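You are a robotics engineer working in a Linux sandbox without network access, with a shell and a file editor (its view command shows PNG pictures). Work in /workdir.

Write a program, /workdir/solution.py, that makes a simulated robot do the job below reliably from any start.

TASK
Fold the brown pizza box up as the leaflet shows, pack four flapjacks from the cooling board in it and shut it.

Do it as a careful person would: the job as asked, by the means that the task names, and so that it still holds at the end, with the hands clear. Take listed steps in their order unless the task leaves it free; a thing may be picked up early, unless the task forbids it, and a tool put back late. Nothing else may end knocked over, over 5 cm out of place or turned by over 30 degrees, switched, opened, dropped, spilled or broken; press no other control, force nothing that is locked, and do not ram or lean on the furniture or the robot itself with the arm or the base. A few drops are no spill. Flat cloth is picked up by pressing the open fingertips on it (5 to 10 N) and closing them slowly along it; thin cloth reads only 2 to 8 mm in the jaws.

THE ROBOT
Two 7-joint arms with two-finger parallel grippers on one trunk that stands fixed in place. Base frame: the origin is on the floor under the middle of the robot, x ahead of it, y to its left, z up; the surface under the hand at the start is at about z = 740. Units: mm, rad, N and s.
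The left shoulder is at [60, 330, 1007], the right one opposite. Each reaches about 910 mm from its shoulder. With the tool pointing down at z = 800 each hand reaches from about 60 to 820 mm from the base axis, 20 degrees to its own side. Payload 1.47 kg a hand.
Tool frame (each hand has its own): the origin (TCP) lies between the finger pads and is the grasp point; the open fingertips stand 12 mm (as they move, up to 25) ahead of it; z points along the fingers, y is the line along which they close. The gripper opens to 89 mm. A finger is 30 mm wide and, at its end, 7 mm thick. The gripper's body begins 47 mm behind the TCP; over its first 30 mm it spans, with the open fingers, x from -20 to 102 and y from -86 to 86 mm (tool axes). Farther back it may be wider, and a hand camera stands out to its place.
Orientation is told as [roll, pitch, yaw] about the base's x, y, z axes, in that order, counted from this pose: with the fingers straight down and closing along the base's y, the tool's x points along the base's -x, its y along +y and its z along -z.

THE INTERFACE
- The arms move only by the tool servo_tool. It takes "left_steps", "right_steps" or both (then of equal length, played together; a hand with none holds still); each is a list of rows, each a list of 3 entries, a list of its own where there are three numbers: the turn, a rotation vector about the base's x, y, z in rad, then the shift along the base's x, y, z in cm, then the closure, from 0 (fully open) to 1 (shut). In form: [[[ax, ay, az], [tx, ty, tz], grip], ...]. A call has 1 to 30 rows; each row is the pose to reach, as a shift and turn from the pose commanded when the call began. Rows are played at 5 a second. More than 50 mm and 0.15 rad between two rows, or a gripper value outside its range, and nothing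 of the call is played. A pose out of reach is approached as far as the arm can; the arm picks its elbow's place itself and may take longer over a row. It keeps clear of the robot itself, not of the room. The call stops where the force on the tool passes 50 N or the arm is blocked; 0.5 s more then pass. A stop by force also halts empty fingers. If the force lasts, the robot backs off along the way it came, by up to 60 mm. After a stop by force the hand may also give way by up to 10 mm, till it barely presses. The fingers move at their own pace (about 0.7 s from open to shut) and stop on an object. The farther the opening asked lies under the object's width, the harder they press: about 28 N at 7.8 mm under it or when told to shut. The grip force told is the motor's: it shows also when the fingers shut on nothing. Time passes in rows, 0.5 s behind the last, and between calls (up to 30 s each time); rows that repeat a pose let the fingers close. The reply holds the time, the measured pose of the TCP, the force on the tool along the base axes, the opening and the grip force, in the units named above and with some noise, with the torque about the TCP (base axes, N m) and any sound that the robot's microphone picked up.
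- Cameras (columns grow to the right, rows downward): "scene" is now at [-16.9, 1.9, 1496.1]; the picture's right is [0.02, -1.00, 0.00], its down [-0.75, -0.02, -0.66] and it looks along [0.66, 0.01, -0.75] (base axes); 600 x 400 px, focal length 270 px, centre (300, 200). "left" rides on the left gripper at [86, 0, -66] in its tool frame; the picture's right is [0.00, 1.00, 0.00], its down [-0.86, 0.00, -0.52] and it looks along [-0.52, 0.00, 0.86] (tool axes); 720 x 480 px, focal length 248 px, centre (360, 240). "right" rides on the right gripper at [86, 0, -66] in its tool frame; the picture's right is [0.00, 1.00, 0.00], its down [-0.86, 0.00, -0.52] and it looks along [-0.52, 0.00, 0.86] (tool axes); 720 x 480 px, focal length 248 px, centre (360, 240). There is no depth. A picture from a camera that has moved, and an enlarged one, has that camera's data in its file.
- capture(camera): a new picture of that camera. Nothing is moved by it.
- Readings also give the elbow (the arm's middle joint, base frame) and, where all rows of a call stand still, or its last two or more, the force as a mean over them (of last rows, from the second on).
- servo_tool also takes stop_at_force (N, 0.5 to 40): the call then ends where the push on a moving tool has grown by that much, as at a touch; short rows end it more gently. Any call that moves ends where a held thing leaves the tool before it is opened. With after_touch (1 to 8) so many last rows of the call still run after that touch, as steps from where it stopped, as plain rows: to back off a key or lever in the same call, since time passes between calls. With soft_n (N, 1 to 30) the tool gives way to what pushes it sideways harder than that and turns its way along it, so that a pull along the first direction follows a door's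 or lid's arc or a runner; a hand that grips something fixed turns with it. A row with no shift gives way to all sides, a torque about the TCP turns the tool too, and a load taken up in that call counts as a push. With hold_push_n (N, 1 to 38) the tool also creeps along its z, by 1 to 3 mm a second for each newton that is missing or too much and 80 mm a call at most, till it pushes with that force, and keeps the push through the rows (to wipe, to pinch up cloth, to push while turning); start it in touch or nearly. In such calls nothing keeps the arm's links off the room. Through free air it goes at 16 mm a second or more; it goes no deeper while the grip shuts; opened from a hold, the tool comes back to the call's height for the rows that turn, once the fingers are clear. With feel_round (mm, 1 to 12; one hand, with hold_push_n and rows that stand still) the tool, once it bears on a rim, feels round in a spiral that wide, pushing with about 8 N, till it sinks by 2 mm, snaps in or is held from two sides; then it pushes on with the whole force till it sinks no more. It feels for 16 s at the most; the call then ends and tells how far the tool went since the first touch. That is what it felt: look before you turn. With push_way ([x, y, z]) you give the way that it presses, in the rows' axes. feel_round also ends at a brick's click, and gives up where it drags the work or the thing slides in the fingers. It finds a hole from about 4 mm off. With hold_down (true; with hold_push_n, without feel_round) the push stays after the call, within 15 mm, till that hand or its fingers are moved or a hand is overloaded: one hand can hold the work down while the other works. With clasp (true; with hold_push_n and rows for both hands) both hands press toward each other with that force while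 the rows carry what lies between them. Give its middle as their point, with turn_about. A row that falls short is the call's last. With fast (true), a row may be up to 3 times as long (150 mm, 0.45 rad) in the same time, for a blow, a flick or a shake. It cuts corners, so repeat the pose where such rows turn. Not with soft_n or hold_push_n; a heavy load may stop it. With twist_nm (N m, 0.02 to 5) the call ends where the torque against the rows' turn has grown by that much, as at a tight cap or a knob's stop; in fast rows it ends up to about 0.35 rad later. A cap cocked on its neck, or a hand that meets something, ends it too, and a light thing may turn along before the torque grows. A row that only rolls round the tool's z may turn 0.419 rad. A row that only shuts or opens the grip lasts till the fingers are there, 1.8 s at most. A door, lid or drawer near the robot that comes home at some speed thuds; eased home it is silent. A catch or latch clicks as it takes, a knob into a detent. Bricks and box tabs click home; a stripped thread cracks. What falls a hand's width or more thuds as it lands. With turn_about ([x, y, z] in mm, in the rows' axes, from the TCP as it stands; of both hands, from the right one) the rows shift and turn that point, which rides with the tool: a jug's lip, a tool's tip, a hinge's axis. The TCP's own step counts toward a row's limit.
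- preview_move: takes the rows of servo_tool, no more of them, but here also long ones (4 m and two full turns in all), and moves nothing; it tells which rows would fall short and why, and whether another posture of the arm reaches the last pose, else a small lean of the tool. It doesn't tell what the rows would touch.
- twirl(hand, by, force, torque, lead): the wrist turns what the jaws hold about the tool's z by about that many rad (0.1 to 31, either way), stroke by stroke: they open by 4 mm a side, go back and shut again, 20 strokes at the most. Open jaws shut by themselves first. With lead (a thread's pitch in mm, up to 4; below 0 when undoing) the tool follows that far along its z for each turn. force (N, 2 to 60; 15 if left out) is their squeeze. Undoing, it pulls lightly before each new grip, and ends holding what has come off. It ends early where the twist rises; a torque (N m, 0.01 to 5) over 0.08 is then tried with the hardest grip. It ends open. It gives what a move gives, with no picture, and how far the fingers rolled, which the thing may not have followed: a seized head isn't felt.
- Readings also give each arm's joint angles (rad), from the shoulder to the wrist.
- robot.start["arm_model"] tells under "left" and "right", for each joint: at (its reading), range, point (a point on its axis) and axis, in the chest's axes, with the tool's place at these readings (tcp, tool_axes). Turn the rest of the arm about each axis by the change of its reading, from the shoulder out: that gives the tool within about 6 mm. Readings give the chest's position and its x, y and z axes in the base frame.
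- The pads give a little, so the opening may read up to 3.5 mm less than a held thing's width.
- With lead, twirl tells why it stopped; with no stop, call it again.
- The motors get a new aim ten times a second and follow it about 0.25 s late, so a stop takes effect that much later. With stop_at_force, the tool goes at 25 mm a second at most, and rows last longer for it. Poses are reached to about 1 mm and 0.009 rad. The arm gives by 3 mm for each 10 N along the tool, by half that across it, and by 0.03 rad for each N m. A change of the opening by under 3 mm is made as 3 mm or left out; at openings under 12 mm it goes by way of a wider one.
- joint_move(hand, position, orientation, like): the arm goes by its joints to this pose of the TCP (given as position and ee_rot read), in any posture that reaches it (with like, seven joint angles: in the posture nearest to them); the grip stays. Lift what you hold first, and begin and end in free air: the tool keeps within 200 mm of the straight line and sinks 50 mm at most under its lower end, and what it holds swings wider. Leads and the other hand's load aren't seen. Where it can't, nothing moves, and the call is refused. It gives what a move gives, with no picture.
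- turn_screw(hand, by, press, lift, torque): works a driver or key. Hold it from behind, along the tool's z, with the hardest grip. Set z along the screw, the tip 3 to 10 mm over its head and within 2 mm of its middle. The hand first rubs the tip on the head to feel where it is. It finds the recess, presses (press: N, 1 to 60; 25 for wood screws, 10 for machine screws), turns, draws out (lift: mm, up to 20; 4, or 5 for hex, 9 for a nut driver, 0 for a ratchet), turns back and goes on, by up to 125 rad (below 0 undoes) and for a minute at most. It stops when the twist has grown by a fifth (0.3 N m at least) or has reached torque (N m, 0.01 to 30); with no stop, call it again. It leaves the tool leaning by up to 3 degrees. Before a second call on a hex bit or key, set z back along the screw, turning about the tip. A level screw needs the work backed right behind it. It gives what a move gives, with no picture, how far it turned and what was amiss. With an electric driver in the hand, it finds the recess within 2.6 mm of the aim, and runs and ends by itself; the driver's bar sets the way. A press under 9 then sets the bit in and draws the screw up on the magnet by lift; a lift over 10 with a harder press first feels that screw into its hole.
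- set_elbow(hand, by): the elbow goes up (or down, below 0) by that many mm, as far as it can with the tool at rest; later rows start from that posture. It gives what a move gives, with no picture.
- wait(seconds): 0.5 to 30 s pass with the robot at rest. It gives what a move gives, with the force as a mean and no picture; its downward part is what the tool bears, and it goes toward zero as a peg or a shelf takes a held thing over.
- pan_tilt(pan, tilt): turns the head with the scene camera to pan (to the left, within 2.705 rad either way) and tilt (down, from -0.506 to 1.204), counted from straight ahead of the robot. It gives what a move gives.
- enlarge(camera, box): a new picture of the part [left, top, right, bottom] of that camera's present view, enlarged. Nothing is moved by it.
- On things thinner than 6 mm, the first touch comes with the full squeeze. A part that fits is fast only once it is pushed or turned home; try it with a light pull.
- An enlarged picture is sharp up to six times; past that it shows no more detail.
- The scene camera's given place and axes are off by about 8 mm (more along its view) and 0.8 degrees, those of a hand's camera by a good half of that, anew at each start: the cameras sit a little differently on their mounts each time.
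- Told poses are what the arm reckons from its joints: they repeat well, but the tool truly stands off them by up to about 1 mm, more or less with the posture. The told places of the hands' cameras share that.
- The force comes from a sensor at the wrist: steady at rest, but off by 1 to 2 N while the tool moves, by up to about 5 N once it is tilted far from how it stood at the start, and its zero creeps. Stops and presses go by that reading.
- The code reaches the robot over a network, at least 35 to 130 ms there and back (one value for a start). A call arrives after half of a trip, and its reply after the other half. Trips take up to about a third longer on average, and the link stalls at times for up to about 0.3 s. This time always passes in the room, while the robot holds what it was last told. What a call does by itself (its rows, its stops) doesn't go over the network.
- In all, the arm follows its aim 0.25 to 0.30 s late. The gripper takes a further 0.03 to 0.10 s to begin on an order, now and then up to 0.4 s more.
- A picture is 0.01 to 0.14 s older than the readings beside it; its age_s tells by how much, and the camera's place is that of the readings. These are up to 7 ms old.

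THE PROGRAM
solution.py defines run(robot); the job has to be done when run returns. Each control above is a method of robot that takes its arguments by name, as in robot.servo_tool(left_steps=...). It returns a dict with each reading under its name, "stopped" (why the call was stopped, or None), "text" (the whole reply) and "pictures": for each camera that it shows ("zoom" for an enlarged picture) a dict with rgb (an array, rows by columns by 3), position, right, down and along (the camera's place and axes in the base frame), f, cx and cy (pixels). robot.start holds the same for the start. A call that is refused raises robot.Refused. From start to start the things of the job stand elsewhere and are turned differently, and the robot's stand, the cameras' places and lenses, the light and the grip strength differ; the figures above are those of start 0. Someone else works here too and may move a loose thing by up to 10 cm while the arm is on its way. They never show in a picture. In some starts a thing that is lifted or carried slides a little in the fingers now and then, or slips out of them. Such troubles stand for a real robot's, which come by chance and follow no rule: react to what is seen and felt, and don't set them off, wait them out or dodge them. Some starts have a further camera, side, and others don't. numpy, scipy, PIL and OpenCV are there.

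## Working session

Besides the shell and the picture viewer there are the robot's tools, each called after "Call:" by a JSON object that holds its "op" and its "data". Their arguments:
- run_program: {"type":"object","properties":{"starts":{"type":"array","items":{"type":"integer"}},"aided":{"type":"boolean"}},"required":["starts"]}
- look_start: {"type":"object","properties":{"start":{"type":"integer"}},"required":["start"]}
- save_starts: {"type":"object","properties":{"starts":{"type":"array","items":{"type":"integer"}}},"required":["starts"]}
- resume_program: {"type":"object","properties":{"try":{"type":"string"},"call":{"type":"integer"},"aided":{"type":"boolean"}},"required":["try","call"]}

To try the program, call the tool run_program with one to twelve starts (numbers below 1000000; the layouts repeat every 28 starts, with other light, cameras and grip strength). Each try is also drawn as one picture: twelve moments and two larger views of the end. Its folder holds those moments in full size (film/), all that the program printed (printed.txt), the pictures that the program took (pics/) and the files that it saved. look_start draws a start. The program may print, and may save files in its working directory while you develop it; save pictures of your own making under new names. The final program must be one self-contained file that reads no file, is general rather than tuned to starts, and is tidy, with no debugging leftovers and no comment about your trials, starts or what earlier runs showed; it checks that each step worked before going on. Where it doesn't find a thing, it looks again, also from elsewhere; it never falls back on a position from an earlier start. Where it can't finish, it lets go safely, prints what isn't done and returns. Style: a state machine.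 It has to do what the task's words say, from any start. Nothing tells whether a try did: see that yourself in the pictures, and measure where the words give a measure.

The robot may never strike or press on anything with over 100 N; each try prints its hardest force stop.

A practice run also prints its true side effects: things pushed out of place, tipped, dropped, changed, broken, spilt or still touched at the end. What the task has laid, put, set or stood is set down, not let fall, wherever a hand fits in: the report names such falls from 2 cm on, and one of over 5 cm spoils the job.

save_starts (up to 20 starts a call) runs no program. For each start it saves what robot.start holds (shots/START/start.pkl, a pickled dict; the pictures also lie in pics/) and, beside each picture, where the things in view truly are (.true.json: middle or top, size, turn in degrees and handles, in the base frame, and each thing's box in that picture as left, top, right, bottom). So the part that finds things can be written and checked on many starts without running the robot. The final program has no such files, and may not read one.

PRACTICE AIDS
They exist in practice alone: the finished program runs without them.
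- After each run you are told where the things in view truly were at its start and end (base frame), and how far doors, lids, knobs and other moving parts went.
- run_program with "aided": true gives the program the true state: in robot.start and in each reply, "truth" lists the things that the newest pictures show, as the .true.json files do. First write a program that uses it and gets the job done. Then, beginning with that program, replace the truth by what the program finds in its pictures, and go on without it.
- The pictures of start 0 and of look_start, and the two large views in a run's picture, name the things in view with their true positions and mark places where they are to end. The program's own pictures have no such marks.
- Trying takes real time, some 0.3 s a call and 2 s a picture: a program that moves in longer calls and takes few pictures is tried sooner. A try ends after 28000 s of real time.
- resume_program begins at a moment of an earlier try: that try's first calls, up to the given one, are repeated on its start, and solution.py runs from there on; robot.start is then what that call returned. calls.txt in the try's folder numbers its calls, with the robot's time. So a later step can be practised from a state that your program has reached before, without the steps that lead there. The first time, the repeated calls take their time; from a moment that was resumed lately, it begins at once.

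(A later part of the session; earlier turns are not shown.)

Call:
{"op": "run_program", "data": {"starts": [100,101,102,103,104,105,106,107,108,109,110,111], "aided": false}}

```text
start 100: the program ran to its end; ended at 736 s after 401 calls; force stops 0; side effects: none; picture: runs/073_start100/film.png
truly, at the start (base frame, mm): brown pizza box middle [630.0, -126.0, 741.0], turned 159.0 degrees; flapjack middle [720.0, 334.0, 759.0], turned -173.0 degrees; brown pizza box inside top [629.0, -128.0, 743.0], turned 159.0 degrees; flapjack middle [731.0, 180.0, 759.0], turned -170.0 degrees; flapjack middle [749.0, 259.0, 759.0], turned -180.0 degrees; flapjack middle [761.0, 105.0, 759.0], turned -177.0 degrees; brown pizza box right back ear middle [496.0, -182.0, 741.0], turned to 0.0 degrees (shut 90.0, open 0.0); brown pizza box right side middle [531.0, -88.0, 741.0], turned to 0.0 degrees (shut 90.0, open 0.0); brown pizza box right lid wing middle [469.0, -278.0, 741.0], turned to 0.0 degrees (shut 90.0, open 0.0); brown pizza box back wall middle [594.0, -220.0, 741.0], turned to -0.0 degrees (shut 90.0, open 0.0); brown pizza box right front ear middle [568.0, 7.0, 741.0], turned to -0.0 degrees (shut 90.0, open 0.0); brown pizza box lid middle [559.0, -310.0, 741.0], turned to -0.0 degrees (shut 90.0, open 0.0); brown pizza box front wall middle [666.0, -32.0, 741.0], turned to -0.0 degrees (shut 90.0, open 0.0); brown pizza box wall top middle [676.0, -7.0, 741.0], turned to -0.0 degrees (shut 90.0, open 0.0); brown pizza box inner wall middle [686.0, 18.0, 741.0], turned to 0.0 degrees (shut 90.0, open 0.0); brown pizza box left back ear middle [692.0, -258.0, 741.0], turned to 0.0 degrees (shut 90.0, open 0.0)
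truly, at the end (base frame, mm): brown pizza box middle [556.0, -49.0, 741.0], turned -180.0 degrees; brown pizza box inside top [556.0, -50.0, 743.0], turned -180.0 degrees
truly, parts that move: brown pizza box right back ear turns from 90 (shut) to 0 (open) degrees: 0 at the start, -27.9 to 160.7 on the way, 91 at the end; brown pizza box right side turns from 90 (shut) to 0 (open) degrees: 0 at the start, 0 to 146.7 on the way, 89.5 at the end; brown pizza box right lid wing turns from 90 (shut) to 0 (open) degrees: 0 at the start, 0 to 167.8 on the way, 100.2 at the end; brown pizza box back wall turns from 90 (shut) to 0 (open) degrees: -0 at the start, -1.3 to 90.6 on the way, 87.6 at the end; brown pizza box right front ear turns from 90 (shut) to 0 (open) degrees: -0 at the start, -27.9 to 142.8 on the way, 89.6 at the end; brown pizza box lid turns from 90 (shut) to 0 (open) degrees: -0 at the start, -3.7 to 92.9 on the way, 92.9 at the end; brown pizza box front wall turns from 90 (shut) to 0 (open) degrees: -0 at the start, -0 to 92.2 on the way, 89.5 at the end; brown pizza box wall top turns from 90 (shut) to 0 (open) degrees: -0 at the start, -0.1 to 87.9 on the way, 82.4 at the end
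The box is folded, packed and shut.

start 101: the program ran to its end; ended at 1370 s after 744 calls; force stops 0; side effects: none; picture: runs/073_start101/film.png
truly, at the start (base frame, mm): brown pizza box middle [653.0, -151.0, 741.0], turned 6.0 degrees; flapjack middle [612.0, 266.0, 759.0], turned -100.0 degrees; brown pizza box inside top [653.0, -149.0, 743.0], turned 6.0 degrees; flapjack middle [763.0, 233.0, 759.0], turned -96.0 degrees; flapjack middle [692.0, 273.0, 759.0], turned -106.0 degrees; flapjack middle [843.0, 240.0, 759.0], turned -104.0 degrees; brown pizza box left back ear middle [538.0, -62.0, 741.0], turned to 0.0 degrees (shut 90.0, open 0.0); brown pizza box left lid wing middle [538.0, 38.0, 741.0], turned to 0.0 degrees (shut 90.0, open 0.0); brown pizza box left side middle [548.0, -161.0, 741.0], turned to -0.0 degrees (shut 90.0, open 0.0); brown pizza box back wall middle [643.0, -50.0, 741.0], turned to -0.0 degrees (shut 90.0, open 0.0); brown pizza box lid middle [633.0, 45.0, 741.0], turned to 0.0 degrees (shut 90.0, open 0.0); brown pizza box left front ear middle [558.0, -263.0, 741.0], turned to -0.0 degrees (shut 90.0, open 0.0); brown pizza box lid flap middle [624.0, 135.0, 741.0], turned to 0.0 degrees (shut 90.0, open 0.0); brown pizza box front wall middle [663.0, -251.0, 741.0], turned to -0.0 degrees (shut 90.0, open 0.0); brown pizza box right back ear middle [748.0, -40.0, 741.0], turned to 0.0 degrees (shut 90.0, open 0.0); brown pizza box right lid wing middle [728.0, 57.0, 741.0], turned to 0.0 degrees (shut 90.0, open 0.0)
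truly, at the end (base frame, mm): brown pizza box middle [558.0, -69.0, 741.0], turned 175.0 degrees; flapjack middle [612.0, 266.0, 759.0], turned -100.0 degrees; brown pizza box inside top [557.0, -71.0, 743.0], turned 175.0 degrees; flapjack middle [763.0, 233.0, 759.0], turned -96.0 degrees; flapjack middle [692.0, 273.0, 759.0], turned -106.0 degrees; flapjack middle [843.0, 240.0, 759.0], turned -104.0 degrees; brown pizza box lid flap middle [536.0, -310.0, 842.0], turned to 63.0 degrees (shut 90.0, open 0.0); brown pizza box right lid wing middle [468.0, -239.0, 800.0], turned to 98.8 degrees (shut 90.0, open 0.0); brown pizza box lid middle [541.0, -253.0, 783.0], turned to 30.2 degrees (shut 90.0, open 0.0); brown pizza box left lid wing middle [617.0, -252.0, 800.0], turned to 95.1 degrees (shut 90.0, open 0.0)
truly, parts that move: brown pizza box left back ear turns from 90 (shut) to 0 (open) degrees: 0 at the start, -27.9 to 167 on the way, 99.8 at the end; brown pizza box left lid wing turns from 90 (shut) to 0 (open) degrees: 0 at the start, -0.3 to 162.2 on the way, 95.1 at the end; brown pizza box left side turns from 90 (shut) to 0 (open) degrees: -0 at the start, -0 to 146.6 on the way, 89.1 at the end; brown pizza box back wall turns from 90 (shut) to 0 (open) degrees: -0 at the start, -1.2 to 8.8 on the way, 3 at the end; brown pizza box lid turns from 90 (shut) to 0 (open) degrees: 0 at the start, -0.6 to 88.5 on the way, 30.2 at the end; brown pizza box left front ear turns from 90 (shut) to 0 (open) degrees: -0 at the start, -27.9 to 145.9 on the way, 89.6 at the end; brown pizza box lid flap turns from 90 (shut) to 0 (open) degrees: 0 at the start, 0 to 115.5 on the way, 63 at the end; brown pizza box front wall turns from 90 (shut) to 0 (open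) degrees: -0 at the start, -0 to 91.5 on the way, 89.5 at the end
While folding the sides up: the box is not where it was.
While raising the back wall and lid: the back wall does not stay up.
While raising the back wall and lid: the back wall does not stay up.
While raising the back wall and lid: the back wall does not stay up.
While folding the lid's wings and flap: the back wall does not stay up.
While folding the lid's wings and flap: the back wall does not stay up.
While folding the lid's wings and flap: the back wall does not stay up.
While folding the lid's wings and flap: the back wall does not stay up.
While folding the lid's wings and flap: the back wall does not stay up.
While folding the lid's wings and flap: the back wall does not stay up.
Not done: folding the lid's wings and flap; packing the four flapjacks; shutting the box

start 102: the program ran to its end; ended at 695 s after 387 calls; force stops 0; side effects: none; picture: runs/073_start102/film.png
truly, at the start (base frame, mm): brown pizza box middle [620.0, 19.0, 741.0], turned 176.0 degrees; flapjack middle [802.0, 283.0, 759.0], turned -121.0 degrees; brown pizza box inside top [620.0, 17.0, 743.0], turned 176.0 degrees; flapjack middle [724.0, 301.0, 759.0], turned -114.0 degrees; flapjack middle [590.0, 377.0, 759.0], turned -117.0 degrees; flapjack middle [669.0, 360.0, 759.0], turned -124.0 degrees; cooling board middle [696.0, 331.0, 745.0], turned -120.0 degrees; brown pizza box right back ear middle [508.0, -74.0, 741.0], turned to 0.0 degrees (shut 90.0, open 0.0); brown pizza box right front ear middle [521.0, 128.0, 741.0], turned to -0.0 degrees (shut 90.0, open 0.0); brown pizza box right side middle [514.0, 26.0, 741.0], turned to -0.0 degrees (shut 90.0, open 0.0);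 brown pizza box inner wall middle [630.0, 174.0, 741.0], turned to 0.0 degrees (shut 90.0, open 0.0); brown pizza box right lid wing middle [511.0, -174.0, 741.0], turned to 0.0 degrees (shut 90.0, open 0.0); brown pizza box wall top middle [628.0, 147.0, 741.0], turned to -0.0 degrees (shut 90.0, open 0.0); brown pizza box front wall middle [626.0, 119.0, 741.0], turned to -0.0 degrees (shut 90.0, open 0.0); brown pizza box back wall middle [613.0, -82.0, 741.0], turned to -0.0 degrees (shut 90.0, open 0.0); brown pizza box lid middle [607.0, -177.0, 741.0], turned to 0.0 degrees (shut 90.0, open 0.0)
truly, at the end (base frame, mm): brown pizza box middle [562.0, -67.0, 741.0], turned -179.0 degrees; brown pizza box inside top [562.0, -69.0, 743.0], turned -179.0 degrees
truly, parts that move: brown pizza box right back ear turns from 90 (shut) to 0 (open) degrees: 0 at the start, -27.9 to 162.3 on the way, 91.2 at the end; brown pizza box right front ear turns from 90 (shut) to 0 (open) degrees: -0 at the start, -27.9 to 144.8 on the way, 89.6 at the end; brown pizza box right side turns from 90 (shut) to 0 (open) degrees: -0 at the start, -0 to 146.4 on the way, 89.6 at the end; brown pizza box inner wall turns from 90 (shut) to 0 (open) degrees: 0 at the start, 0 to 111.2 on the way, 94.2 at the end; brown pizza box right lid wing turns from 90 (shut) to 0 (open) degrees: 0 at the start, 0 to 160.8 on the way, 95.7 at the end; brown pizza box wall top turns from 90 (shut) to 0 (open) degrees: -0 at the start, -0.1 to 88.3 on the way, 84.9 at the end; brown pizza box front wall turns from 90 (shut) to 0 (open) degrees: -0 at the start, -0 to 92.2 on the way, 89.4 at the end; brown pizza box back wall turns from 90 (shut) to 0 (open) degrees: -0 at the start, -1.4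 to 90.6 on the way, 87.6 at the end
The box is folded, packed and shut.

start 103: the program ran to its end; ended at 704 s after 398 calls; force stops 0; side effects: none; picture: runs/073_start103/film.png
truly, at the start (base frame, mm): brown pizza box middle [648.0, -78.0, 741.0], turned -168.0 degrees; flapjack middle [723.0, 179.0, 759.0], turned -88.0 degrees; brown pizza box inside top [648.0, -80.0, 743.0], turned -168.0 degrees; flapjack middle [648.0, 208.0, 759.0], turned -98.0 degrees; flapjack middle [801.0, 197.0, 759.0], turned -96.0 degrees; flapjack middle [569.0, 190.0, 759.0], turned -92.0 degrees; brown pizza box right side middle [544.0, -100.0, 741.0], turned to -0.0 degrees (shut 90.0, open 0.0); brown pizza box right back ear middle [565.0, -198.0, 741.0], turned to 0.0 degrees (shut 90.0, open 0.0); brown pizza box right front ear middle [523.0, 0.0, 741.0], turned to -0.0 degrees (shut 90.0, open 0.0); brown pizza box back wall middle [669.0, -177.0, 741.0], turned to -0.0 degrees (shut 90.0, open 0.0); brown pizza box front wall middle [627.0, 20.0, 741.0], turned to -0.0 degrees (shut 90.0, open 0.0); brown pizza box right lid wing middle [596.0, -293.0, 741.0], turned to 0.0 degrees (shut 90.0, open 0.0); brown pizza box wall top middle [621.0, 47.0, 741.0], turned to -0.0 degrees (shut 90.0, open 0.0); brown pizza box inner wall middle [616.0, 74.0, 741.0], turned to 0.0 degrees (shut 90.0, open 0.0); brown pizza box lid middle [688.0, -270.0, 741.0], turned to 0.0 degrees (shut 90.0, open 0.0); brown pizza box left side middle [751.0, -56.0, 741.0], turned to -0.0 degrees (shut 90.0, open 0.0)
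truly, at the end (base frame, mm): brown pizza box middle [510.0, -73.0, 741.0], turned -179.0 degrees; brown pizza box inside top [510.0, -74.0, 743.0], turned -179.0 degrees; brown pizza box right back ear middle [458.0, -146.0, 766.0], turned to 91.4 degrees (shut 90.0, open 0.0)
truly, parts that move: brown pizza box right side turns from 90 (shut) to 0 (open) degrees: -0 at the start, -0 to 146.7 on the way, 89.6 at the end; brown pizza box right back ear turns from 90 (shut) to 0 (open) degrees: 0 at the start, -27.9 to 160.6 on the way, 91.4 at the end; brown pizza box right front ear turns from 90 (shut) to 0 (open) degrees: -0 at the start, -27.9 to 144.5 on the way, 89.6 at the end; brown pizza box back wall turns from 90 (shut) to 0 (open) degrees: -0 at the start, -1.1 to 90.6 on the way, 87.7 at the end; brown pizza box front wall turns from 90 (shut) to 0 (open) degrees: -0 at the start, -0 to 91.7 on the way, 89.4 at the end; brown pizza box right lid wing turns from 90 (shut) to 0 (open) degrees: 0 at the start, 0 to 166.4 on the way, 98.5 at the end; brown pizza box wall top turns from 90 (shut) to 0 (open) degrees: -0 at the start, -0.1 to 89.6 on the way, 86.4 at the end; brown pizza box inner wall turns from 90 (shut) to 0 (open) degrees: 0 at the start, 0 to 109.5 on the way, 92.8 at the end
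The box is folded, packed and shut.

start 104: the program ran to its end; ended at 732 s after 415 calls; force stops 0; side effects: none; picture: runs/073_start104/film.png
truly, at the start (base frame, mm): brown pizza box middle [647.0, -209.0, 741.0], turned 131.0 degrees; flapjack middle [686.0, 288.0, 759.0], turned 148.0 degrees; brown pizza box inside top [646.0, -211.0, 743.0], turned 131.0 degrees; flapjack middle [574.0, 85.0, 759.0], turned 144.0 degrees; flapjack middle [662.0, 211.0, 759.0], turned 141.0 degrees; flapjack middle [598.0, 162.0, 759.0], turned 151.0 degrees; cooling board middle [630.0, 187.0, 745.0], turned 145.0 degrees; brown pizza box right back ear middle [503.0, -197.0, 741.0], turned to 0.0 degrees (shut 90.0, open 0.0); brown pizza box right side middle [577.0, -130.0, 741.0], turned to 0.0 degrees (shut 90.0, open 0.0); brown pizza box right lid wing middle [435.0, -270.0, 741.0], turned to 0.0 degrees (shut 90.0, open 0.0); brown pizza box back wall middle [572.0, -276.0, 741.0], turned to -0.0 degrees (shut 90.0, open 0.0); brown pizza box lid middle [500.0, -339.0, 741.0], turned to 0.0 degrees (shut 90.0, open 0.0); brown pizza box right front ear middle [654.0, -62.0, 741.0], turned to -0.0 degrees (shut 90.0, open 0.0); brown pizza box lid flap middle [432.0, -399.0, 741.0], turned to 0.0 degrees (shut 90.0, open 0.0); brown pizza box front wall middle [723.0, -143.0, 741.0], turned to -0.0 degrees (shut 90.0, open 0.0); brown pizza box left back ear middle [642.0, -355.0, 741.0], turned to 0.0 degrees (shut 90.0, open 0.0)
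truly, at the end (base frame, mm): brown pizza box middle [507.0, -65.0, 741.0], turned -179.0 degrees; brown pizza box inside top [507.0, -66.0, 743.0], turned -179.0 degrees; brown pizza box right back ear middle [454.0, -138.0, 766.0], turned to 91.0 degrees (shut 90.0, open 0.0)
truly, parts that move: brown pizza box right back ear turns from 90 (shut) to 0 (open) degrees: 0 at the start, -27.9 to 160.4 on the way, 91 at the end; brown pizza box right side turns from 90 (shut) to 0 (open) degrees: 0 at the start, 0 to 146.6 on the way, 89.5 at the end; brown pizza box right lid wing turns from 90 (shut) to 0 (open) degrees: 0 at the start, 0 to 165.7 on the way, 98.9 at the end; brown pizza box back wall turns from 90 (shut) to 0 (open) degrees: -0 at the start, -1.1 to 90.6 on the way, 87.6 at the end; brown pizza box lid turns from 90 (shut) to 0 (open) degrees: 0 at the start, -2.7 to 93.5 on the way, 93.5 at the end; brown pizza box right front ear turns from 90 (shut) to 0 (open) degrees: -0 at the start, -27.9 to 141.3 on the way, 89.6 at the end; brown pizza box lid flap turns from 90 (shut) to 0 (open) degrees: 0 at the start, 0 to 119 on the way, 86.2 at the end; brown pizza box front wall turns from 90 (shut) to 0 (open) degrees: -0 at the start, -0 to 92.4 on the way, 89.4 at the end
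The box is folded, packed and shut.

start 105: the program ran to its end; ended at 703 s after 403 calls; force stops 0; side effects: none; picture: runs/073_start105/film.png
truly, at the start (base frame, mm): brown pizza box middle [637.0, -43.0, 741.0], turned 139.0 degrees; flapjack middle [691.0, 245.0, 759.0], turned -105.0 degrees; brown pizza box inside top [636.0, -44.0, 743.0], turned 139.0 degrees; flapjack middle [628.0, 295.0, 759.0], turned -115.0 degrees; flapjack middle [547.0, 301.0, 759.0], turned -108.0 degrees; flapjack middle [772.0, 240.0, 759.0], turned -113.0 degrees; brown pizza box right lid wing middle [435.0, -131.0, 741.0], turned to 0.0 degrees (shut 90.0, open 0.0); brown pizza box right back ear middle [492.0, -49.0, 741.0], turned to 0.0 degrees (shut 90.0, open 0.0); cooling board middle [659.0, 271.0, 745.0], turned -111.0 degrees; brown pizza box lid middle [509.0, -191.0, 741.0], turned to 0.0 degrees (shut 90.0, open 0.0); brown pizza box lid flap middle [449.0, -260.0, 741.0], turned to 0.0 degrees (shut 90.0, open 0.0); brown pizza box back wall middle [571.0, -119.0, 741.0], turned to -0.0 degrees (shut 90.0, open 0.0); brown pizza box right side middle [558.0, 27.0, 741.0], turned to 0.0 degrees (shut 90.0, open 0.0); brown pizza box right front ear middle [625.0, 104.0, 741.0], turned to -0.0 degrees (shut 90.0, open 0.0); brown pizza box left lid wing middle [579.0, -256.0, 741.0], turned to 0.0 degrees (shut 90.0, open 0.0); brown pizza box left back ear middle [651.0, -188.0, 741.0], turned to 0.0 degrees (shut 90.0, open 0.0)
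truly, at the end (base frame, mm): brown pizza box middle [514.0, -66.0, 741.0], turned -179.0 degrees; brown pizza box inside top [514.0, -68.0, 743.0], turned -179.0 degrees
truly, parts that move: brown pizza box right lid wing turns from 90 (shut) to 0 (open) degrees: 0 at the start, 0 to 167.3 on the way, 99.8 at the end; brown pizza box right back ear turns from 90 (shut) to 0 (open) degrees: 0 at the start, -41 to 162.3 on the way, 90.6 at the end; brown pizza box lid turns from 90 (shut) to 0 (open) degrees: 0 at the start, -3.7 to 93.9 on the way, 93.9 at the end; brown pizza box lid flap turns from 90 (shut) to 0 (open) degrees: 0 at the start, 0 to 118.3 on the way, 85.9 at the end; brown pizza box back wall turns from 90 (shut) to 0 (open) degrees: -0 at the start, -1.2 to 90.6 on the way, 87.6 at the end; brown pizza box right side turns from 90 (shut) to 0 (open) degrees: 0 at the start, 0 to 149.8 on the way, 89.6 at the end; brown pizza box right front ear turns from 90 (shut) to 0 (open) degrees: -0 at the start, -41.1 to 144 on the way, 89.6 at the end; brown pizza box left lid wing turns from 90 (shut) to 0 (open) degrees: 0 at the start, 0 to 161.7 on the way, 96.1 at the end
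The box is folded, packed and shut.

start 106: the program ran to its end; ended at 703 s after 403 calls; force stops 0; side effects: none; picture: runs/073_start106/film.png
truly, at the start (base frame, mm): brown pizza box middle [529.0, -339.0, 741.0], turned 158.0 degrees; flapjack middle [640.0, 88.0, 759.0], turned -109.0 degrees; brown pizza box inside top [529.0, -341.0, 743.0], turned 158.0 degrees; flapjack middle [580.0, 142.0, 759.0], turned -119.0 degrees; flapjack middle [500.0, 153.0, 759.0], turned -112.0 degrees; flapjack middle [720.0, 78.0, 759.0], turned -116.0 degrees; brown pizza box right side middle [431.0, -301.0, 741.0], turned to -0.0 degrees (shut 90.0, open 0.0); brown pizza box right front ear middle [469.0, -205.0, 741.0], turned to -0.0 degrees (shut 90.0, open 0.0); brown pizza box front wall middle [566.0, -246.0, 741.0], turned to -0.0 degrees (shut 90.0, open 0.0); brown pizza box right back ear middle [394.0, -394.0, 741.0], turned to 0.0 degrees (shut 90.0, open 0.0); brown pizza box wall top middle [576.0, -220.0, 741.0], turned to -0.0 degrees (shut 90.0, open 0.0); brown pizza box inner wall middle [586.0, -195.0, 741.0], turned to 0.0 degrees (shut 90.0, open 0.0); brown pizza box back wall middle [492.0, -433.0, 741.0], turned to -0.0 degrees (shut 90.0, open 0.0); brown pizza box left side middle [628.0, -378.0, 741.0], turned to -0.0 degrees (shut 90.0, open 0.0); brown pizza box left front ear middle [665.0, -283.0, 741.0], turned to -0.0 degrees (shut 90.0, open 0.0); brown pizza box right lid wing middle [367.0, -490.0, 741.0], turned to 0.0 degrees (shut 90.0, open 0.0)
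truly, at the end (base frame, mm): brown pizza box middle [524.0, -55.0, 741.0], turned 180.0 degrees; brown pizza box inside top [524.0, -57.0, 743.0], turned 180.0 degrees
truly, parts that move: brown pizza box right side turns from 90 (shut) to 0 (open) degrees: -0 at the start, -0 to 146.3 on the way, 89.5 at the end; brown pizza box right front ear turns from 90 (shut) to 0 (open) degrees: -0 at the start, -27.9 to 144.1 on the way, 89.6 at the end; brown pizza box front wall turns from 90 (shut) to 0 (open) degrees: -0 at the start, -0 to 92.3 on the way, 89.4 at the end; brown pizza box right back ear turns from 90 (shut) to 0 (open) degrees: 0 at the start, -27.9 to 160.4 on the way, 91.2 at the end; brown pizza box wall top turns from 90 (shut) to 0 (open) degrees: -0 at the start, -0 to 91.7 on the way, 84.8 at the end; brown pizza box inner wall turns from 90 (shut) to 0 (open) degrees: 0 at the start, 0 to 109.5 on the way, 94.3 at the end; brown pizza box back wall turns from 90 (shut) to 0 (open) degrees: -0 at the start, -0.3 to 90.6 on the way, 87.6 at the end; brown pizza box left side turns from 90 (shut) to 0 (open) degrees: -0 at the start, -0 to 146.7 on the way, 89.5 at the end
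The box is folded, packed and shut.

start 107: the program ran to its end; ended at 690 s after 391 calls; force stops 0; side effects: none; picture: runs/073_start107/film.png
truly, at the start (base frame, mm): brown pizza box middle [522.0, -46.0, 741.0], turned 158.0 degrees; flapjack middle [530.0, 231.0, 759.0], turned 105.0 degrees; brown pizza box inside top [521.0, -48.0, 743.0], turned 158.0 degrees; flapjack middle [682.0, 255.0, 759.0], turned 101.0 degrees; flapjack middle [610.0, 219.0, 759.0], turned 95.0 degrees; flapjack middle [458.0, 196.0, 759.0], turned 97.0 degrees; brown pizza box back wall middle [485.0, -140.0, 741.0], turned to -0.0 degrees (shut 90.0, open 0.0); brown pizza box right back ear middle [387.0, -100.0, 741.0], turned to 0.0 degrees (shut 90.0, open 0.0); brown pizza box right side middle [424.0, -7.0, 741.0], turned to 0.0 degrees (shut 90.0, open 0.0); brown pizza box lid middle [450.0, -229.0, 741.0], turned to 0.0 degrees (shut 90.0, open 0.0); brown pizza box right lid wing middle [360.0, -196.0, 741.0], turned to 0.0 degrees (shut 90.0, open 0.0); brown pizza box left back ear middle [583.0, -178.0, 741.0], turned to 0.0 degrees (shut 90.0, open 0.0); brown pizza box left side middle [620.0, -85.0, 741.0], turned to -0.0 degrees (shut 90.0, open 0.0); brown pizza box left lid wing middle [537.0, -266.0, 741.0], turned to 0.0 degrees (shut 90.0, open 0.0); brown pizza box front wall middle [559.0, 48.0, 741.0], turned to -0.0 degrees (shut 90.0, open 0.0); brown pizza box right front ear middle [461.0, 88.0, 741.0], turned to -0.0 degrees (shut 90.0, open 0.0)
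truly, at the end (base frame, mm): brown pizza box middle [529.0, -72.0, 741.0], turned -178.0 degrees; brown pizza box inside top [529.0, -73.0, 743.0], turned -178.0 degrees; cooling board middle [570.0, 225.0, 745.0], turned 99.0 degrees
truly, parts that move: brown pizza box back wall turns from 90 (shut) to 0 (open) degrees: -0 at the start, -1 to 90.5 on the way, 87.5 at the end; brown pizza box right back ear turns from 90 (shut) to 0 (open) degrees: 0 at the start, -20.7 to 158.8 on the way, 89.5 at the end; brown pizza box right side turns from 90 (shut) to 0 (open) degrees: 0 at the start, 0 to 143.5 on the way, 89.4 at the end; brown pizza box lid turns from 90 (shut) to 0 (open) degrees: 0 at the start, -3.7 to 92.6 on the way, 92.6 at the end; brown pizza box right lid wing turns from 90 (shut) to 0 (open) degrees: 0 at the start, 0 to 161.6 on the way, 96.3 at the end; brown pizza box left back ear turns from 90 (shut) to 0 (open) degrees: 0 at the start, -27.9 to 160.9 on the way, 90.5 at the end; brown pizza box left side turns from 90 (shut) to 0 (open) degrees: -0 at the start, -0 to 146.5 on the way, 89.4 at the end; brown pizza box left lid wing turns from 90 (shut) to 0 (open) degrees: 0 at the start, 0 to 162.4 on the way, 96.7 at the end
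The box is folded, packed and shut.

start 108: the program ran to its end; ended at 670 s after 374 calls; force stops 0; side effects: none; picture: runs/073_start108/film.png
truly, at the start (base frame, mm): brown pizza box middle [541.0, -69.0, 741.0], turned 168.0 degrees; flapjack middle [830.0, 349.0, 759.0], turned -75.0 degrees; brown pizza box inside top [540.0, -71.0, 743.0], turned 168.0 degrees; flapjack middle [763.0, 305.0, 759.0], turned -68.0 degrees; flapjack middle [615.0, 262.0, 759.0], turned -71.0 degrees; flapjack middle [682.0, 307.0, 759.0], turned -78.0 degrees; brown pizza box right back ear middle [417.0, -145.0, 741.0], turned to 0.0 degrees (shut 90.0, open 0.0); brown pizza box right side middle [437.0, -47.0, 741.0], turned to -0.0 degrees (shut 90.0, open 0.0); brown pizza box back wall middle [520.0, -168.0, 741.0], turned to -0.0 degrees (shut 90.0, open 0.0); brown pizza box right lid wing middle [406.0, -244.0, 741.0], turned to 0.0 degrees (shut 90.0, open 0.0); brown pizza box right front ear middle [459.0, 53.0, 741.0], turned to -0.0 degrees (shut 90.0, open 0.0); brown pizza box lid middle [500.0, -261.0, 741.0], turned to 0.0 degrees (shut 90.0, open 0.0); brown pizza box front wall middle [562.0, 29.0, 741.0], turned to -0.0 degrees (shut 90.0, open 0.0); brown pizza box left back ear middle [623.0, -189.0, 741.0], turned to 0.0 degrees (shut 90.0, open 0.0); brown pizza box left side middle [644.0, -91.0, 741.0], turned to -0.0 degrees (shut 90.0, open 0.0); brown pizza box wall top middle [568.0, 56.0, 741.0], turned to -0.0 degrees (shut 90.0, open 0.0)
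truly, at the end (base frame, mm): brown pizza box middle [519.0, -66.0, 741.0], turned 179.0 degrees; brown pizza box inside top [519.0, -68.0, 743.0], turned 179.0 degrees
truly, parts that move: brown pizza box right back ear turns from 90 (shut) to 0 (open) degrees: 0 at the start, -27.9 to 160.5 on the way, 89.4 at the end; brown pizza box right side turns from 90 (shut) to 0 (open) degrees: -0 at the start, -0 to 146.5 on the way, 89.4 at the end; brown pizza box back wall turns from 90 (shut) to 0 (open) degrees: -0 at the start, -1 to 90.5 on the way, 87.4 at the end; brown pizza box right lid wing turns from 90 (shut) to 0 (open) degrees: 0 at the start, 0 to 166.4 on the way, 99.3 at the end; brown pizza box right front ear turns from 90 (shut) to 0 (open) degrees: -0 at the start, -27.9 to 144.6 on the way, 89.6 at the end; brown pizza box lid turns from 90 (shut) to 0 (open) degrees: 0 at the start, -3.5 to 92.9 on the way, 92.9 at the end; brown pizza box front wall turns from 90 (shut) to 0 (open) degrees: -0 at the start, -0 to 92 on the way, 89.4 at the end; brown pizza box left back ear turns from 90 (shut) to 0 (open) degrees: 0 at the start, -27.9 to 159.3 on the way, 89.4 at the end
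The box is folded, packed and shut.

start 109: the program ran to its end; ended at 759 s after 428 calls; force stops 0; side effects: none; picture: runs/073_start109/film.png
truly, at the start (base frame, mm): brown pizza box middle [577.0, -100.0, 741.0], turned 159.0 degrees; flapjack middle [571.0, 300.0, 759.0], turned 87.0 degrees; brown pizza box inside top [576.0, -101.0, 743.0], turned 159.0 degrees; flapjack middle [491.0, 289.0, 759.0], turned 79.0 degrees; flapjack middle [643.0, 264.0, 759.0], turned 77.0 degrees; flapjack middle [723.0, 275.0, 759.0], turned 83.0 degrees; cooling board middle [607.0, 282.0, 745.0], turned 81.0 degrees; brown pizza box right side middle [478.0, -61.0, 741.0], turned to -0.0 degrees (shut 90.0, open 0.0); brown pizza box right back ear middle [442.0, -155.0, 741.0], turned to 0.0 degrees (shut 90.0, open 0.0); brown pizza box right front ear middle [516.0, 34.0, 741.0], turned to -0.0 degrees (shut 90.0, open 0.0); brown pizza box right lid wing middle [415.0, -251.0, 741.0], turned to 0.0 degrees (shut 90.0, open 0.0); brown pizza box back wall middle [540.0, -194.0, 741.0], turned to -0.0 degrees (shut 90.0, open 0.0); brown pizza box front wall middle [613.0, -6.0, 741.0], turned to -0.0 degrees (shut 90.0, open 0.0); brown pizza box wall top middle [623.0, 20.0, 741.0], turned to -0.0 degrees (shut 90.0, open 0.0); brown pizza box lid middle [505.0, -283.0, 741.0], turned to 0.0 degrees (shut 90.0, open 0.0); brown pizza box inner wall middle [633.0, 45.0, 741.0], turned to 0.0 degrees (shut 90.0, open 0.0)
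truly, at the end (base frame, mm): brown pizza box middle [525.0, -63.0, 741.0], turned -178.0 degrees; brown pizza box inside top [525.0, -65.0, 743.0], turned -178.0 degrees; cooling board middle [607.0, 282.0, 745.0], turned 81.0 degrees
truly, parts that move: brown pizza box right side turns from 90 (shut) to 0 (open) degrees: -0 at the start, -0 to 150.1 on the way, 89.8 at the end; brown pizza box right back ear turns from 90 (shut) to 0 (open) degrees: 0 at the start, -42.1 to 161.9 on the way, 91.2 at the end; brown pizza box right front ear turns from 90 (shut) to 0 (open) degrees: -0 at the start, -42.2 to 144.5 on the way, 89.6 at the end; brown pizza box right lid wing turns from 90 (shut) to 0 (open) degrees: 0 at the start, 0 to 162.4 on the way, 96.7 at the end; brown pizza box back wall turns from 90 (shut) to 0 (open) degrees: -0 at the start, -1.2 to 90.6 on the way, 87.6 at the end; brown pizza box front wall turns from 90 (shut) to 0 (open) degrees: -0 at the start, -0 to 91.9 on the way, 89.4 at the end; brown pizza box wall top turns from 90 (shut) to 0 (open) degrees: -0 at the start, -0.1 to 90.1 on the way, 86.2 at the end; brown pizza box lid turns from 90 (shut) to 0 (open) degrees: 0 at the start, -3.8 to 94.1 on the way, 94.1 at the end
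While folding the sides up: the near side stands at only 44 degrees.
The box is folded, packed and shut.

start 110: the program ran to its end; ended at 805 s after 437 calls; force stops 0; side effects: none; picture: runs/073_start110/film.png
truly, at the start (base frame, mm): brown pizza box middle [531.0, -179.0, 741.0], turned -139.0 degrees; flapjack middle [401.0, 276.0, 759.0], turned 40.0 degrees; brown pizza box inside top [532.0, -180.0, 743.0], turned -139.0 degrees; flapjack middle [571.0, 118.0, 759.0], turned 44.0 degrees; flapjack middle [502.0, 160.0, 759.0], turned 37.0 degrees; flapjack middle [470.0, 234.0, 759.0], turned 47.0 degrees; brown pizza box right front ear middle [384.0, -170.0, 741.0], turned to -0.0 degrees (shut 90.0, open 0.0); brown pizza box front wall middle [465.0, -102.0, 741.0], turned to -0.0 degrees (shut 90.0, open 0.0); brown pizza box right side middle [451.0, -248.0, 741.0], turned to -0.0 degrees (shut 90.0, open 0.0); brown pizza box wall top middle [447.0, -82.0, 741.0], turned to -0.0 degrees (shut 90.0, open 0.0); brown pizza box inner wall middle [429.0, -61.0, 741.0], turned to 0.0 degrees (shut 90.0, open 0.0); cooling board middle [486.0, 197.0, 745.0], turned 41.0 degrees; brown pizza box right back ear middle [517.0, -323.0, 741.0], turned to 0.0 degrees (shut 90.0, open 0.0); brown pizza box left front ear middle [544.0, -32.0, 741.0], turned to -0.0 degrees (shut 90.0, open 0.0); brown pizza box back wall middle [597.0, -255.0, 741.0], turned to -0.0 degrees (shut 90.0, open 0.0); brown pizza box left side middle [611.0, -109.0, 741.0], turned to -0.0 degrees (shut 90.0, open 0.0)
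truly, at the end (base frame, mm): brown pizza box middle [505.0, -60.0, 741.0], turned 179.0 degrees; flapjack middle [535.0, -93.0, 752.0], turned 89.0 degrees; brown pizza box inside top [505.0, -62.0, 743.0], turned 179.0 degrees; flapjack middle [473.0, -91.0, 752.0], turned 89.0 degrees; flapjack middle [535.0, -34.0, 752.0], turned 90.0 degrees; flapjack middle [473.0, -32.0, 752.0], turned 89.0 degrees; cooling board middle [486.0, 197.0, 745.0], turned 41.0 degrees
truly, parts that move: brown pizza box right front ear turns from 90 (shut) to 0 (open) degrees: -0 at the start, -35.6 to 146.6 on the way, 89.6 at the end; brown pizza box front wall turns from 90 (shut) to 0 (open) degrees: -0 at the start, -0 to 91.5 on the way, 89.4 at the end; brown pizza box right side turns from 90 (shut) to 0 (open) degrees: -0 at the start, -0 to 148.5 on the way, 89.5 at the end; brown pizza box wall top turns from 90 (shut) to 0 (open) degrees: -0 at the start, -0.1 to 90.3 on the way, 83.9 at the end; brown pizza box inner wall turns from 90 (shut) to 0 (open) degrees: 0 at the start, 0 to 109.6 on the way, 95.2 at the end; brown pizza box right back ear turns from 90 (shut) to 0 (open) degrees: 0 at the start, -35.6 to 162.8 on the way, 89.6 at the end; brown pizza box left front ear turns from 90 (shut) to 0 (open) degrees: -0 at the start, -29.9 to 144.9 on the way, 89.6 at the end; brown pizza box back wall turns from 90 (shut) to 0 (open) degrees: -0 at the start, -0.8 to 90.6 on the way, 87.5 at the end
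While folding the sides up: the near side stands at only 44 degrees.
The box is folded, packed and shut.

start 111: the program ran to its end; ended at 728 s after 407 calls; force stops 0; side effects: none; picture: runs/073_start111/film.png
truly, at the start (base frame, mm): brown pizza box middle [561.0, -110.0, 741.0], turned 154.0 degrees; flapjack middle [452.0, 194.0, 759.0], turned -16.0 degrees; brown pizza box inside top [560.0, -112.0, 743.0], turned 154.0 degrees; flapjack middle [501.0, 421.0, 759.0], turned -20.0 degrees; flapjack middle [500.0, 340.0, 759.0], turned -12.0 degrees; flapjack middle [453.0, 275.0, 759.0], turned -22.0 degrees; brown pizza box right side middle [465.0, -64.0, 741.0], turned to -0.0 degrees (shut 90.0, open 0.0); cooling board middle [477.0, 307.0, 745.0], turned -18.0 degrees; brown pizza box right back ear middle [422.0, -155.0, 741.0], turned to 0.0 degrees (shut 90.0, open 0.0); brown pizza box right front ear middle [510.0, 28.0, 741.0], turned to -0.0 degrees (shut 90.0, open 0.0); brown pizza box back wall middle [517.0, -201.0, 741.0], turned to -0.0 degrees (shut 90.0, open 0.0); brown pizza box front wall middle [604.0, -20.0, 741.0], turned to -0.0 degrees (shut 90.0, open 0.0); brown pizza box wall top middle [616.0, 5.0, 741.0], turned to -0.0 degrees (shut 90.0, open 0.0); brown pizza box right lid wing middle [388.0, -248.0, 741.0], turned to 0.0 degrees (shut 90.0, open 0.0); brown pizza box inner wall middle [628.0, 29.0, 741.0], turned to 0.0 degrees (shut 90.0, open 0.0); brown pizza box lid middle [475.0, -287.0, 741.0], turned to 0.0 degrees (shut 90.0, open 0.0)
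truly, at the end (base frame, mm): brown pizza box middle [505.0, -48.0, 741.0], turned -178.0 degrees; brown pizza box inside top [505.0, -50.0, 743.0], turned -178.0 degrees; cooling board middle [477.0, 307.0, 745.0], turned -18.0 degrees
truly, parts that move: brown pizza box right side turns from 90 (shut) to 0 (open) degrees: -0 at the start, -0 to 144.9 on the way, 89.4 at the end; brown pizza box right back ear turns from 90 (shut) to 0 (open) degrees: 0 at the start, -24.4 to 160.4 on the way, 89.5 at the end; brown pizza box right front ear turns from 90 (shut) to 0 (open) degrees: -0 at the start, -24.4 to 149.2 on the way, 89.6 at the end; brown pizza box back wall turns from 90 (shut) to 0 (open) degrees: -0 at the start, -1.4 to 90.5 on the way, 87.5 at the end; brown pizza box front wall turns from 90 (shut) to 0 (open) degrees: -0 at the start, -0 to 92.1 on the way, 89.4 at the end; brown pizza box wall top turns from 90 (shut) to 0 (open) degrees: -0 at the start, -0.1 to 92.8 on the way, 86.4 at the end; brown pizza box right lid wing turns from 90 (shut) to 0 (open) degrees: 0 at the start, 0 to 162.8 on the way, 97.1 at the end; brown pizza box inner wall turns from 90 (shut) to 0 (open) degrees: 0 at the start, 0 to 110 on the way, 92.7 at the end
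The box is folded, packed and shut.
```

View /workdir/runs/073_start101/film.png

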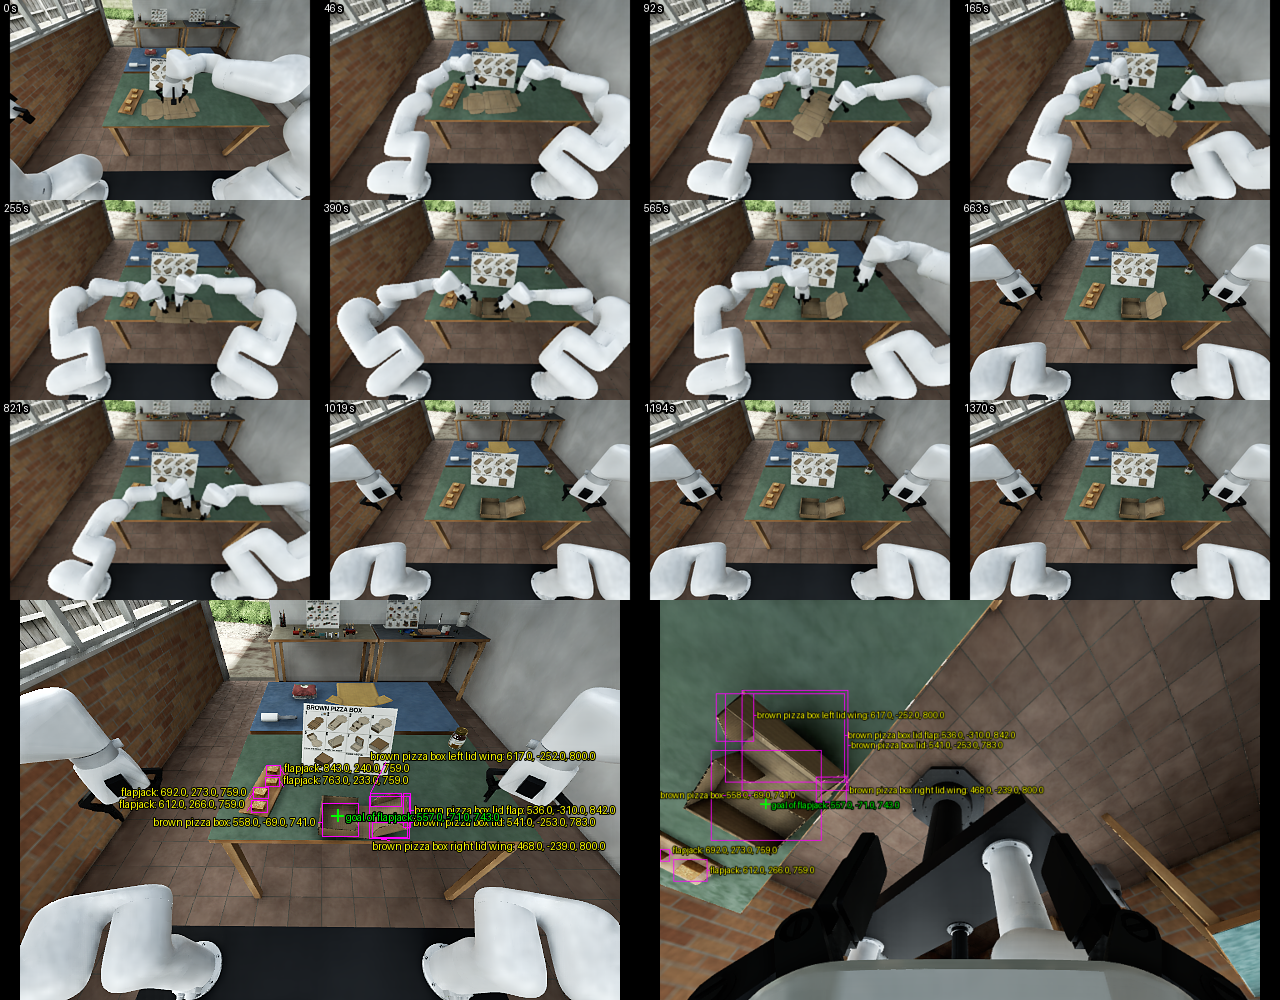

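```bash
cd /workdir; ls runs/073_start101 runs/073_start101/film; ls runs/073_start101/pics | grep png | tr '\n' ' '; head -5 runs/073_start101/calls.txt; cat pv.py | head -30
```

```text
runs/073_start101:
calls.txt
film
film.png
pics
printed.txt
solution.py

runs/073_start101/film:
00_0s.png
01_46s.png
02_92s.png
03_165s.png
04_255s.png
05_390s.png
06_565s.png
07_663s.png
08_821s.png
09_1019s.png
10_1194s.png
11_1370s.png
000_left.png 000_right.png 000_scene.png 005_scene.png 006_zoom.png 008_right.png 011_right.png 013_right.png 016_right.png 020_left.png 022_left.png 025_left.png 027_left.png 032_left.png 033_right.png 040_left.png 041_right.png 044_left.png 045_right.png 047_left.png 048_right.png 050_left.png 051_right.png 059_left.png 060_right.png 062_left.png 063_right.png 065_left.png 066_right.png 069_left.png 070_right.png 077_left.png 078_right.png 080_left.png 081_right.png 084_left.png 085_right.png 087_left.png 088_right.png 095_left.png 096_right.png 099_left.png 100_right.png 102_left.png 103_right.png 105_left.png 106_right.png 114_left.png 115_right.png 117_left.png 118_right.png 120_left.png 121_right.png 128_left.png 129_right.png 131_left.png 133_right.png 135_left.png 136_right.png 143_left.png 144_right.png 146_left.png 147_right.png 149_left.png 150_right.png 153_left.png 154_right.png 160_left.png 161_right.png 164_left.png 165_right.png 167_left.png 168_right.png 170_left.png 171_right.png 178_left.png 179_right.png 181_left.png 182_right.png 184_left.png 185_right.png 188_left.png 189_right.png 195_left.png 196_right.png 199_left.png 200_right.png 202_left.png 203_right.png 205_left.png 206_right.png 208_left.png 209_right.png 217_scene.png 218_zoom.png 220_right.png 223_left.png 227_left.png 228_right.png 235_left.png 236_right.png 238_left.png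 239_right.png 241_left.png 242_right.png 245_left.png 246_right.png 251_right.png 268_right.png 272_left.png 273_right.png 278_right.png 295_right.png 297_right.png 308_right.png 313_left.png 314_right.png 318_left.png 330_left.png 332_left.png 340_left.png 360_right.png 361_right.png 367_left.png 368_right.png 378_right.png 385_scene.png 386_zoom.png 388_right.png 391_left.png 398_left.png 399_right.png 419_right.png 427_scene.png 428_zoom.png 430_right.png 433_left.png 439_left.png 440_right.png 461_right.png 468_scene.png 469_zoom.png 471_right.png 474_left.png 480_left.png 481_right.png 502_right.png 510_left.png 511_right.png 515_right.png 531_right.png 535_left.png 536_right.png 540_right.png 556_right.png 560_left.png 561_right.png 565_right.png 580_right.png 586_left.png 587_right.png 597_right.png 604_scene.png 605_zoom.png 607_right.png 610_left.png 616_left.png 617_right.png 637_right.png 644_scene.png 645_zoom.png 647_right.png 650_left.png 656_left.png 657_right.png 677_right.png 684_scene.png 685_zoom.png 687_right.png 690_left.png 696_left.png 697_right.png 717_right.png 724_scene.png 725_zoom.png 727_right.png 730_left.png 736_left.png 737_right.png 757_right.png 764_scene.png 765_zoom.png 767_right.png 770_left.png 776_left.png 777_right.png 797_right.png 1 3.7 s joint_move
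2 9.0 s joint_move
3 10.1 s pan_tilt
4 10.2 s capture
5 10.9 s enlarge
# pv.py run/call ... : pictures with oats evidence and detections -> /tmp/m.png
exec(open('tl.py').read())
ims=[]
for a in sys.argv[1:]:
    run,n=a.split('/')
    for e,v in load(run,lambda e:e['n']==int(n)):
        im=v.rgb.copy(); o,tp=v.oats()
        for j in find_flapjacks(v,float(os.environ.get("Z",10))):
            cv2.polylines(im,[cv2.convexHull(v.project(j.corners()).astype(np.int32))],True,(255,0,0),1)
            print(a,'found',round(j['x']),round(j['y']),round(j['yaw']))
        print(a,'true',[(np.round(t['centre']).tolist(),t['yaw']) for t in e['truth'] if t['name']=='flapjack'])
        ev=np.dstack([np.clip(o,0,1),np.clip(tp,0,1),np.clip(-o,0,1)*.4])*255
        ims.append(np.vstack([cv2.resize(im,(570,380)),cv2.resize(ev.astype(np.uint8),(570,380))]))
Image.fromarray(np.hstack(ims)).save('/tmp/m.png')
```

```bash
cd /workdir && cat mont.py | head -20; P=runs/073_start101/pics; python3 - <<'P'
from PIL import Image, ImageDraw
P='/workdir/runs/073_start101/pics/'
names=['297_right','308_right','361_right','378_right','388_right','386_zoom','430_right','471_right','511_right']
W,H=560,374
M=Image.new('RGB',(W*3,H*3))
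for k,n in enumerate(names):
    im=Image.open(P+n+'.png').convert('RGB')
    if 'zoom' not in n: im=im.crop((160,30,560,297))
    im=im.resize((W,H),Image.LANCZOS); im=im.point(lambda v:min(255,int(255*(v/255)**0.7)))
    ImageDraw.Draw(im).text((4,4),n,fill=(255,255,0)); M.paste(im,(W*(k%3),H*(k//3)))
M.save('/tmp/m.png')
P
```

```text
import sys,glob
from PIL import Image, ImageDraw
# usage: mont.py out cols scale files...
out,cols,sc=sys.argv[1],int(sys.argv[2]),float(sys.argv[3]); fs=sys.argv[4:]
ims=[Image.open(f).convert('RGB') for f in fs]
w=int(max(i.width for i in ims)*sc); h=int(max(i.height for i in ims)*sc)
W=Image.new('RGB',(w*cols,h*((len(ims)+cols-1)//cols)))
for k,(im,f) in enumerate(zip(ims,fs)):
    im=im.resize((w,h),Image.LANCZOS); ImageDraw.Draw(im).text((3,3),f.split('/')[-1][:-4],fill=(255,255,0))
    W.paste(im,(w*(k%cols),h*(k//cols)))
W.save(out)
```

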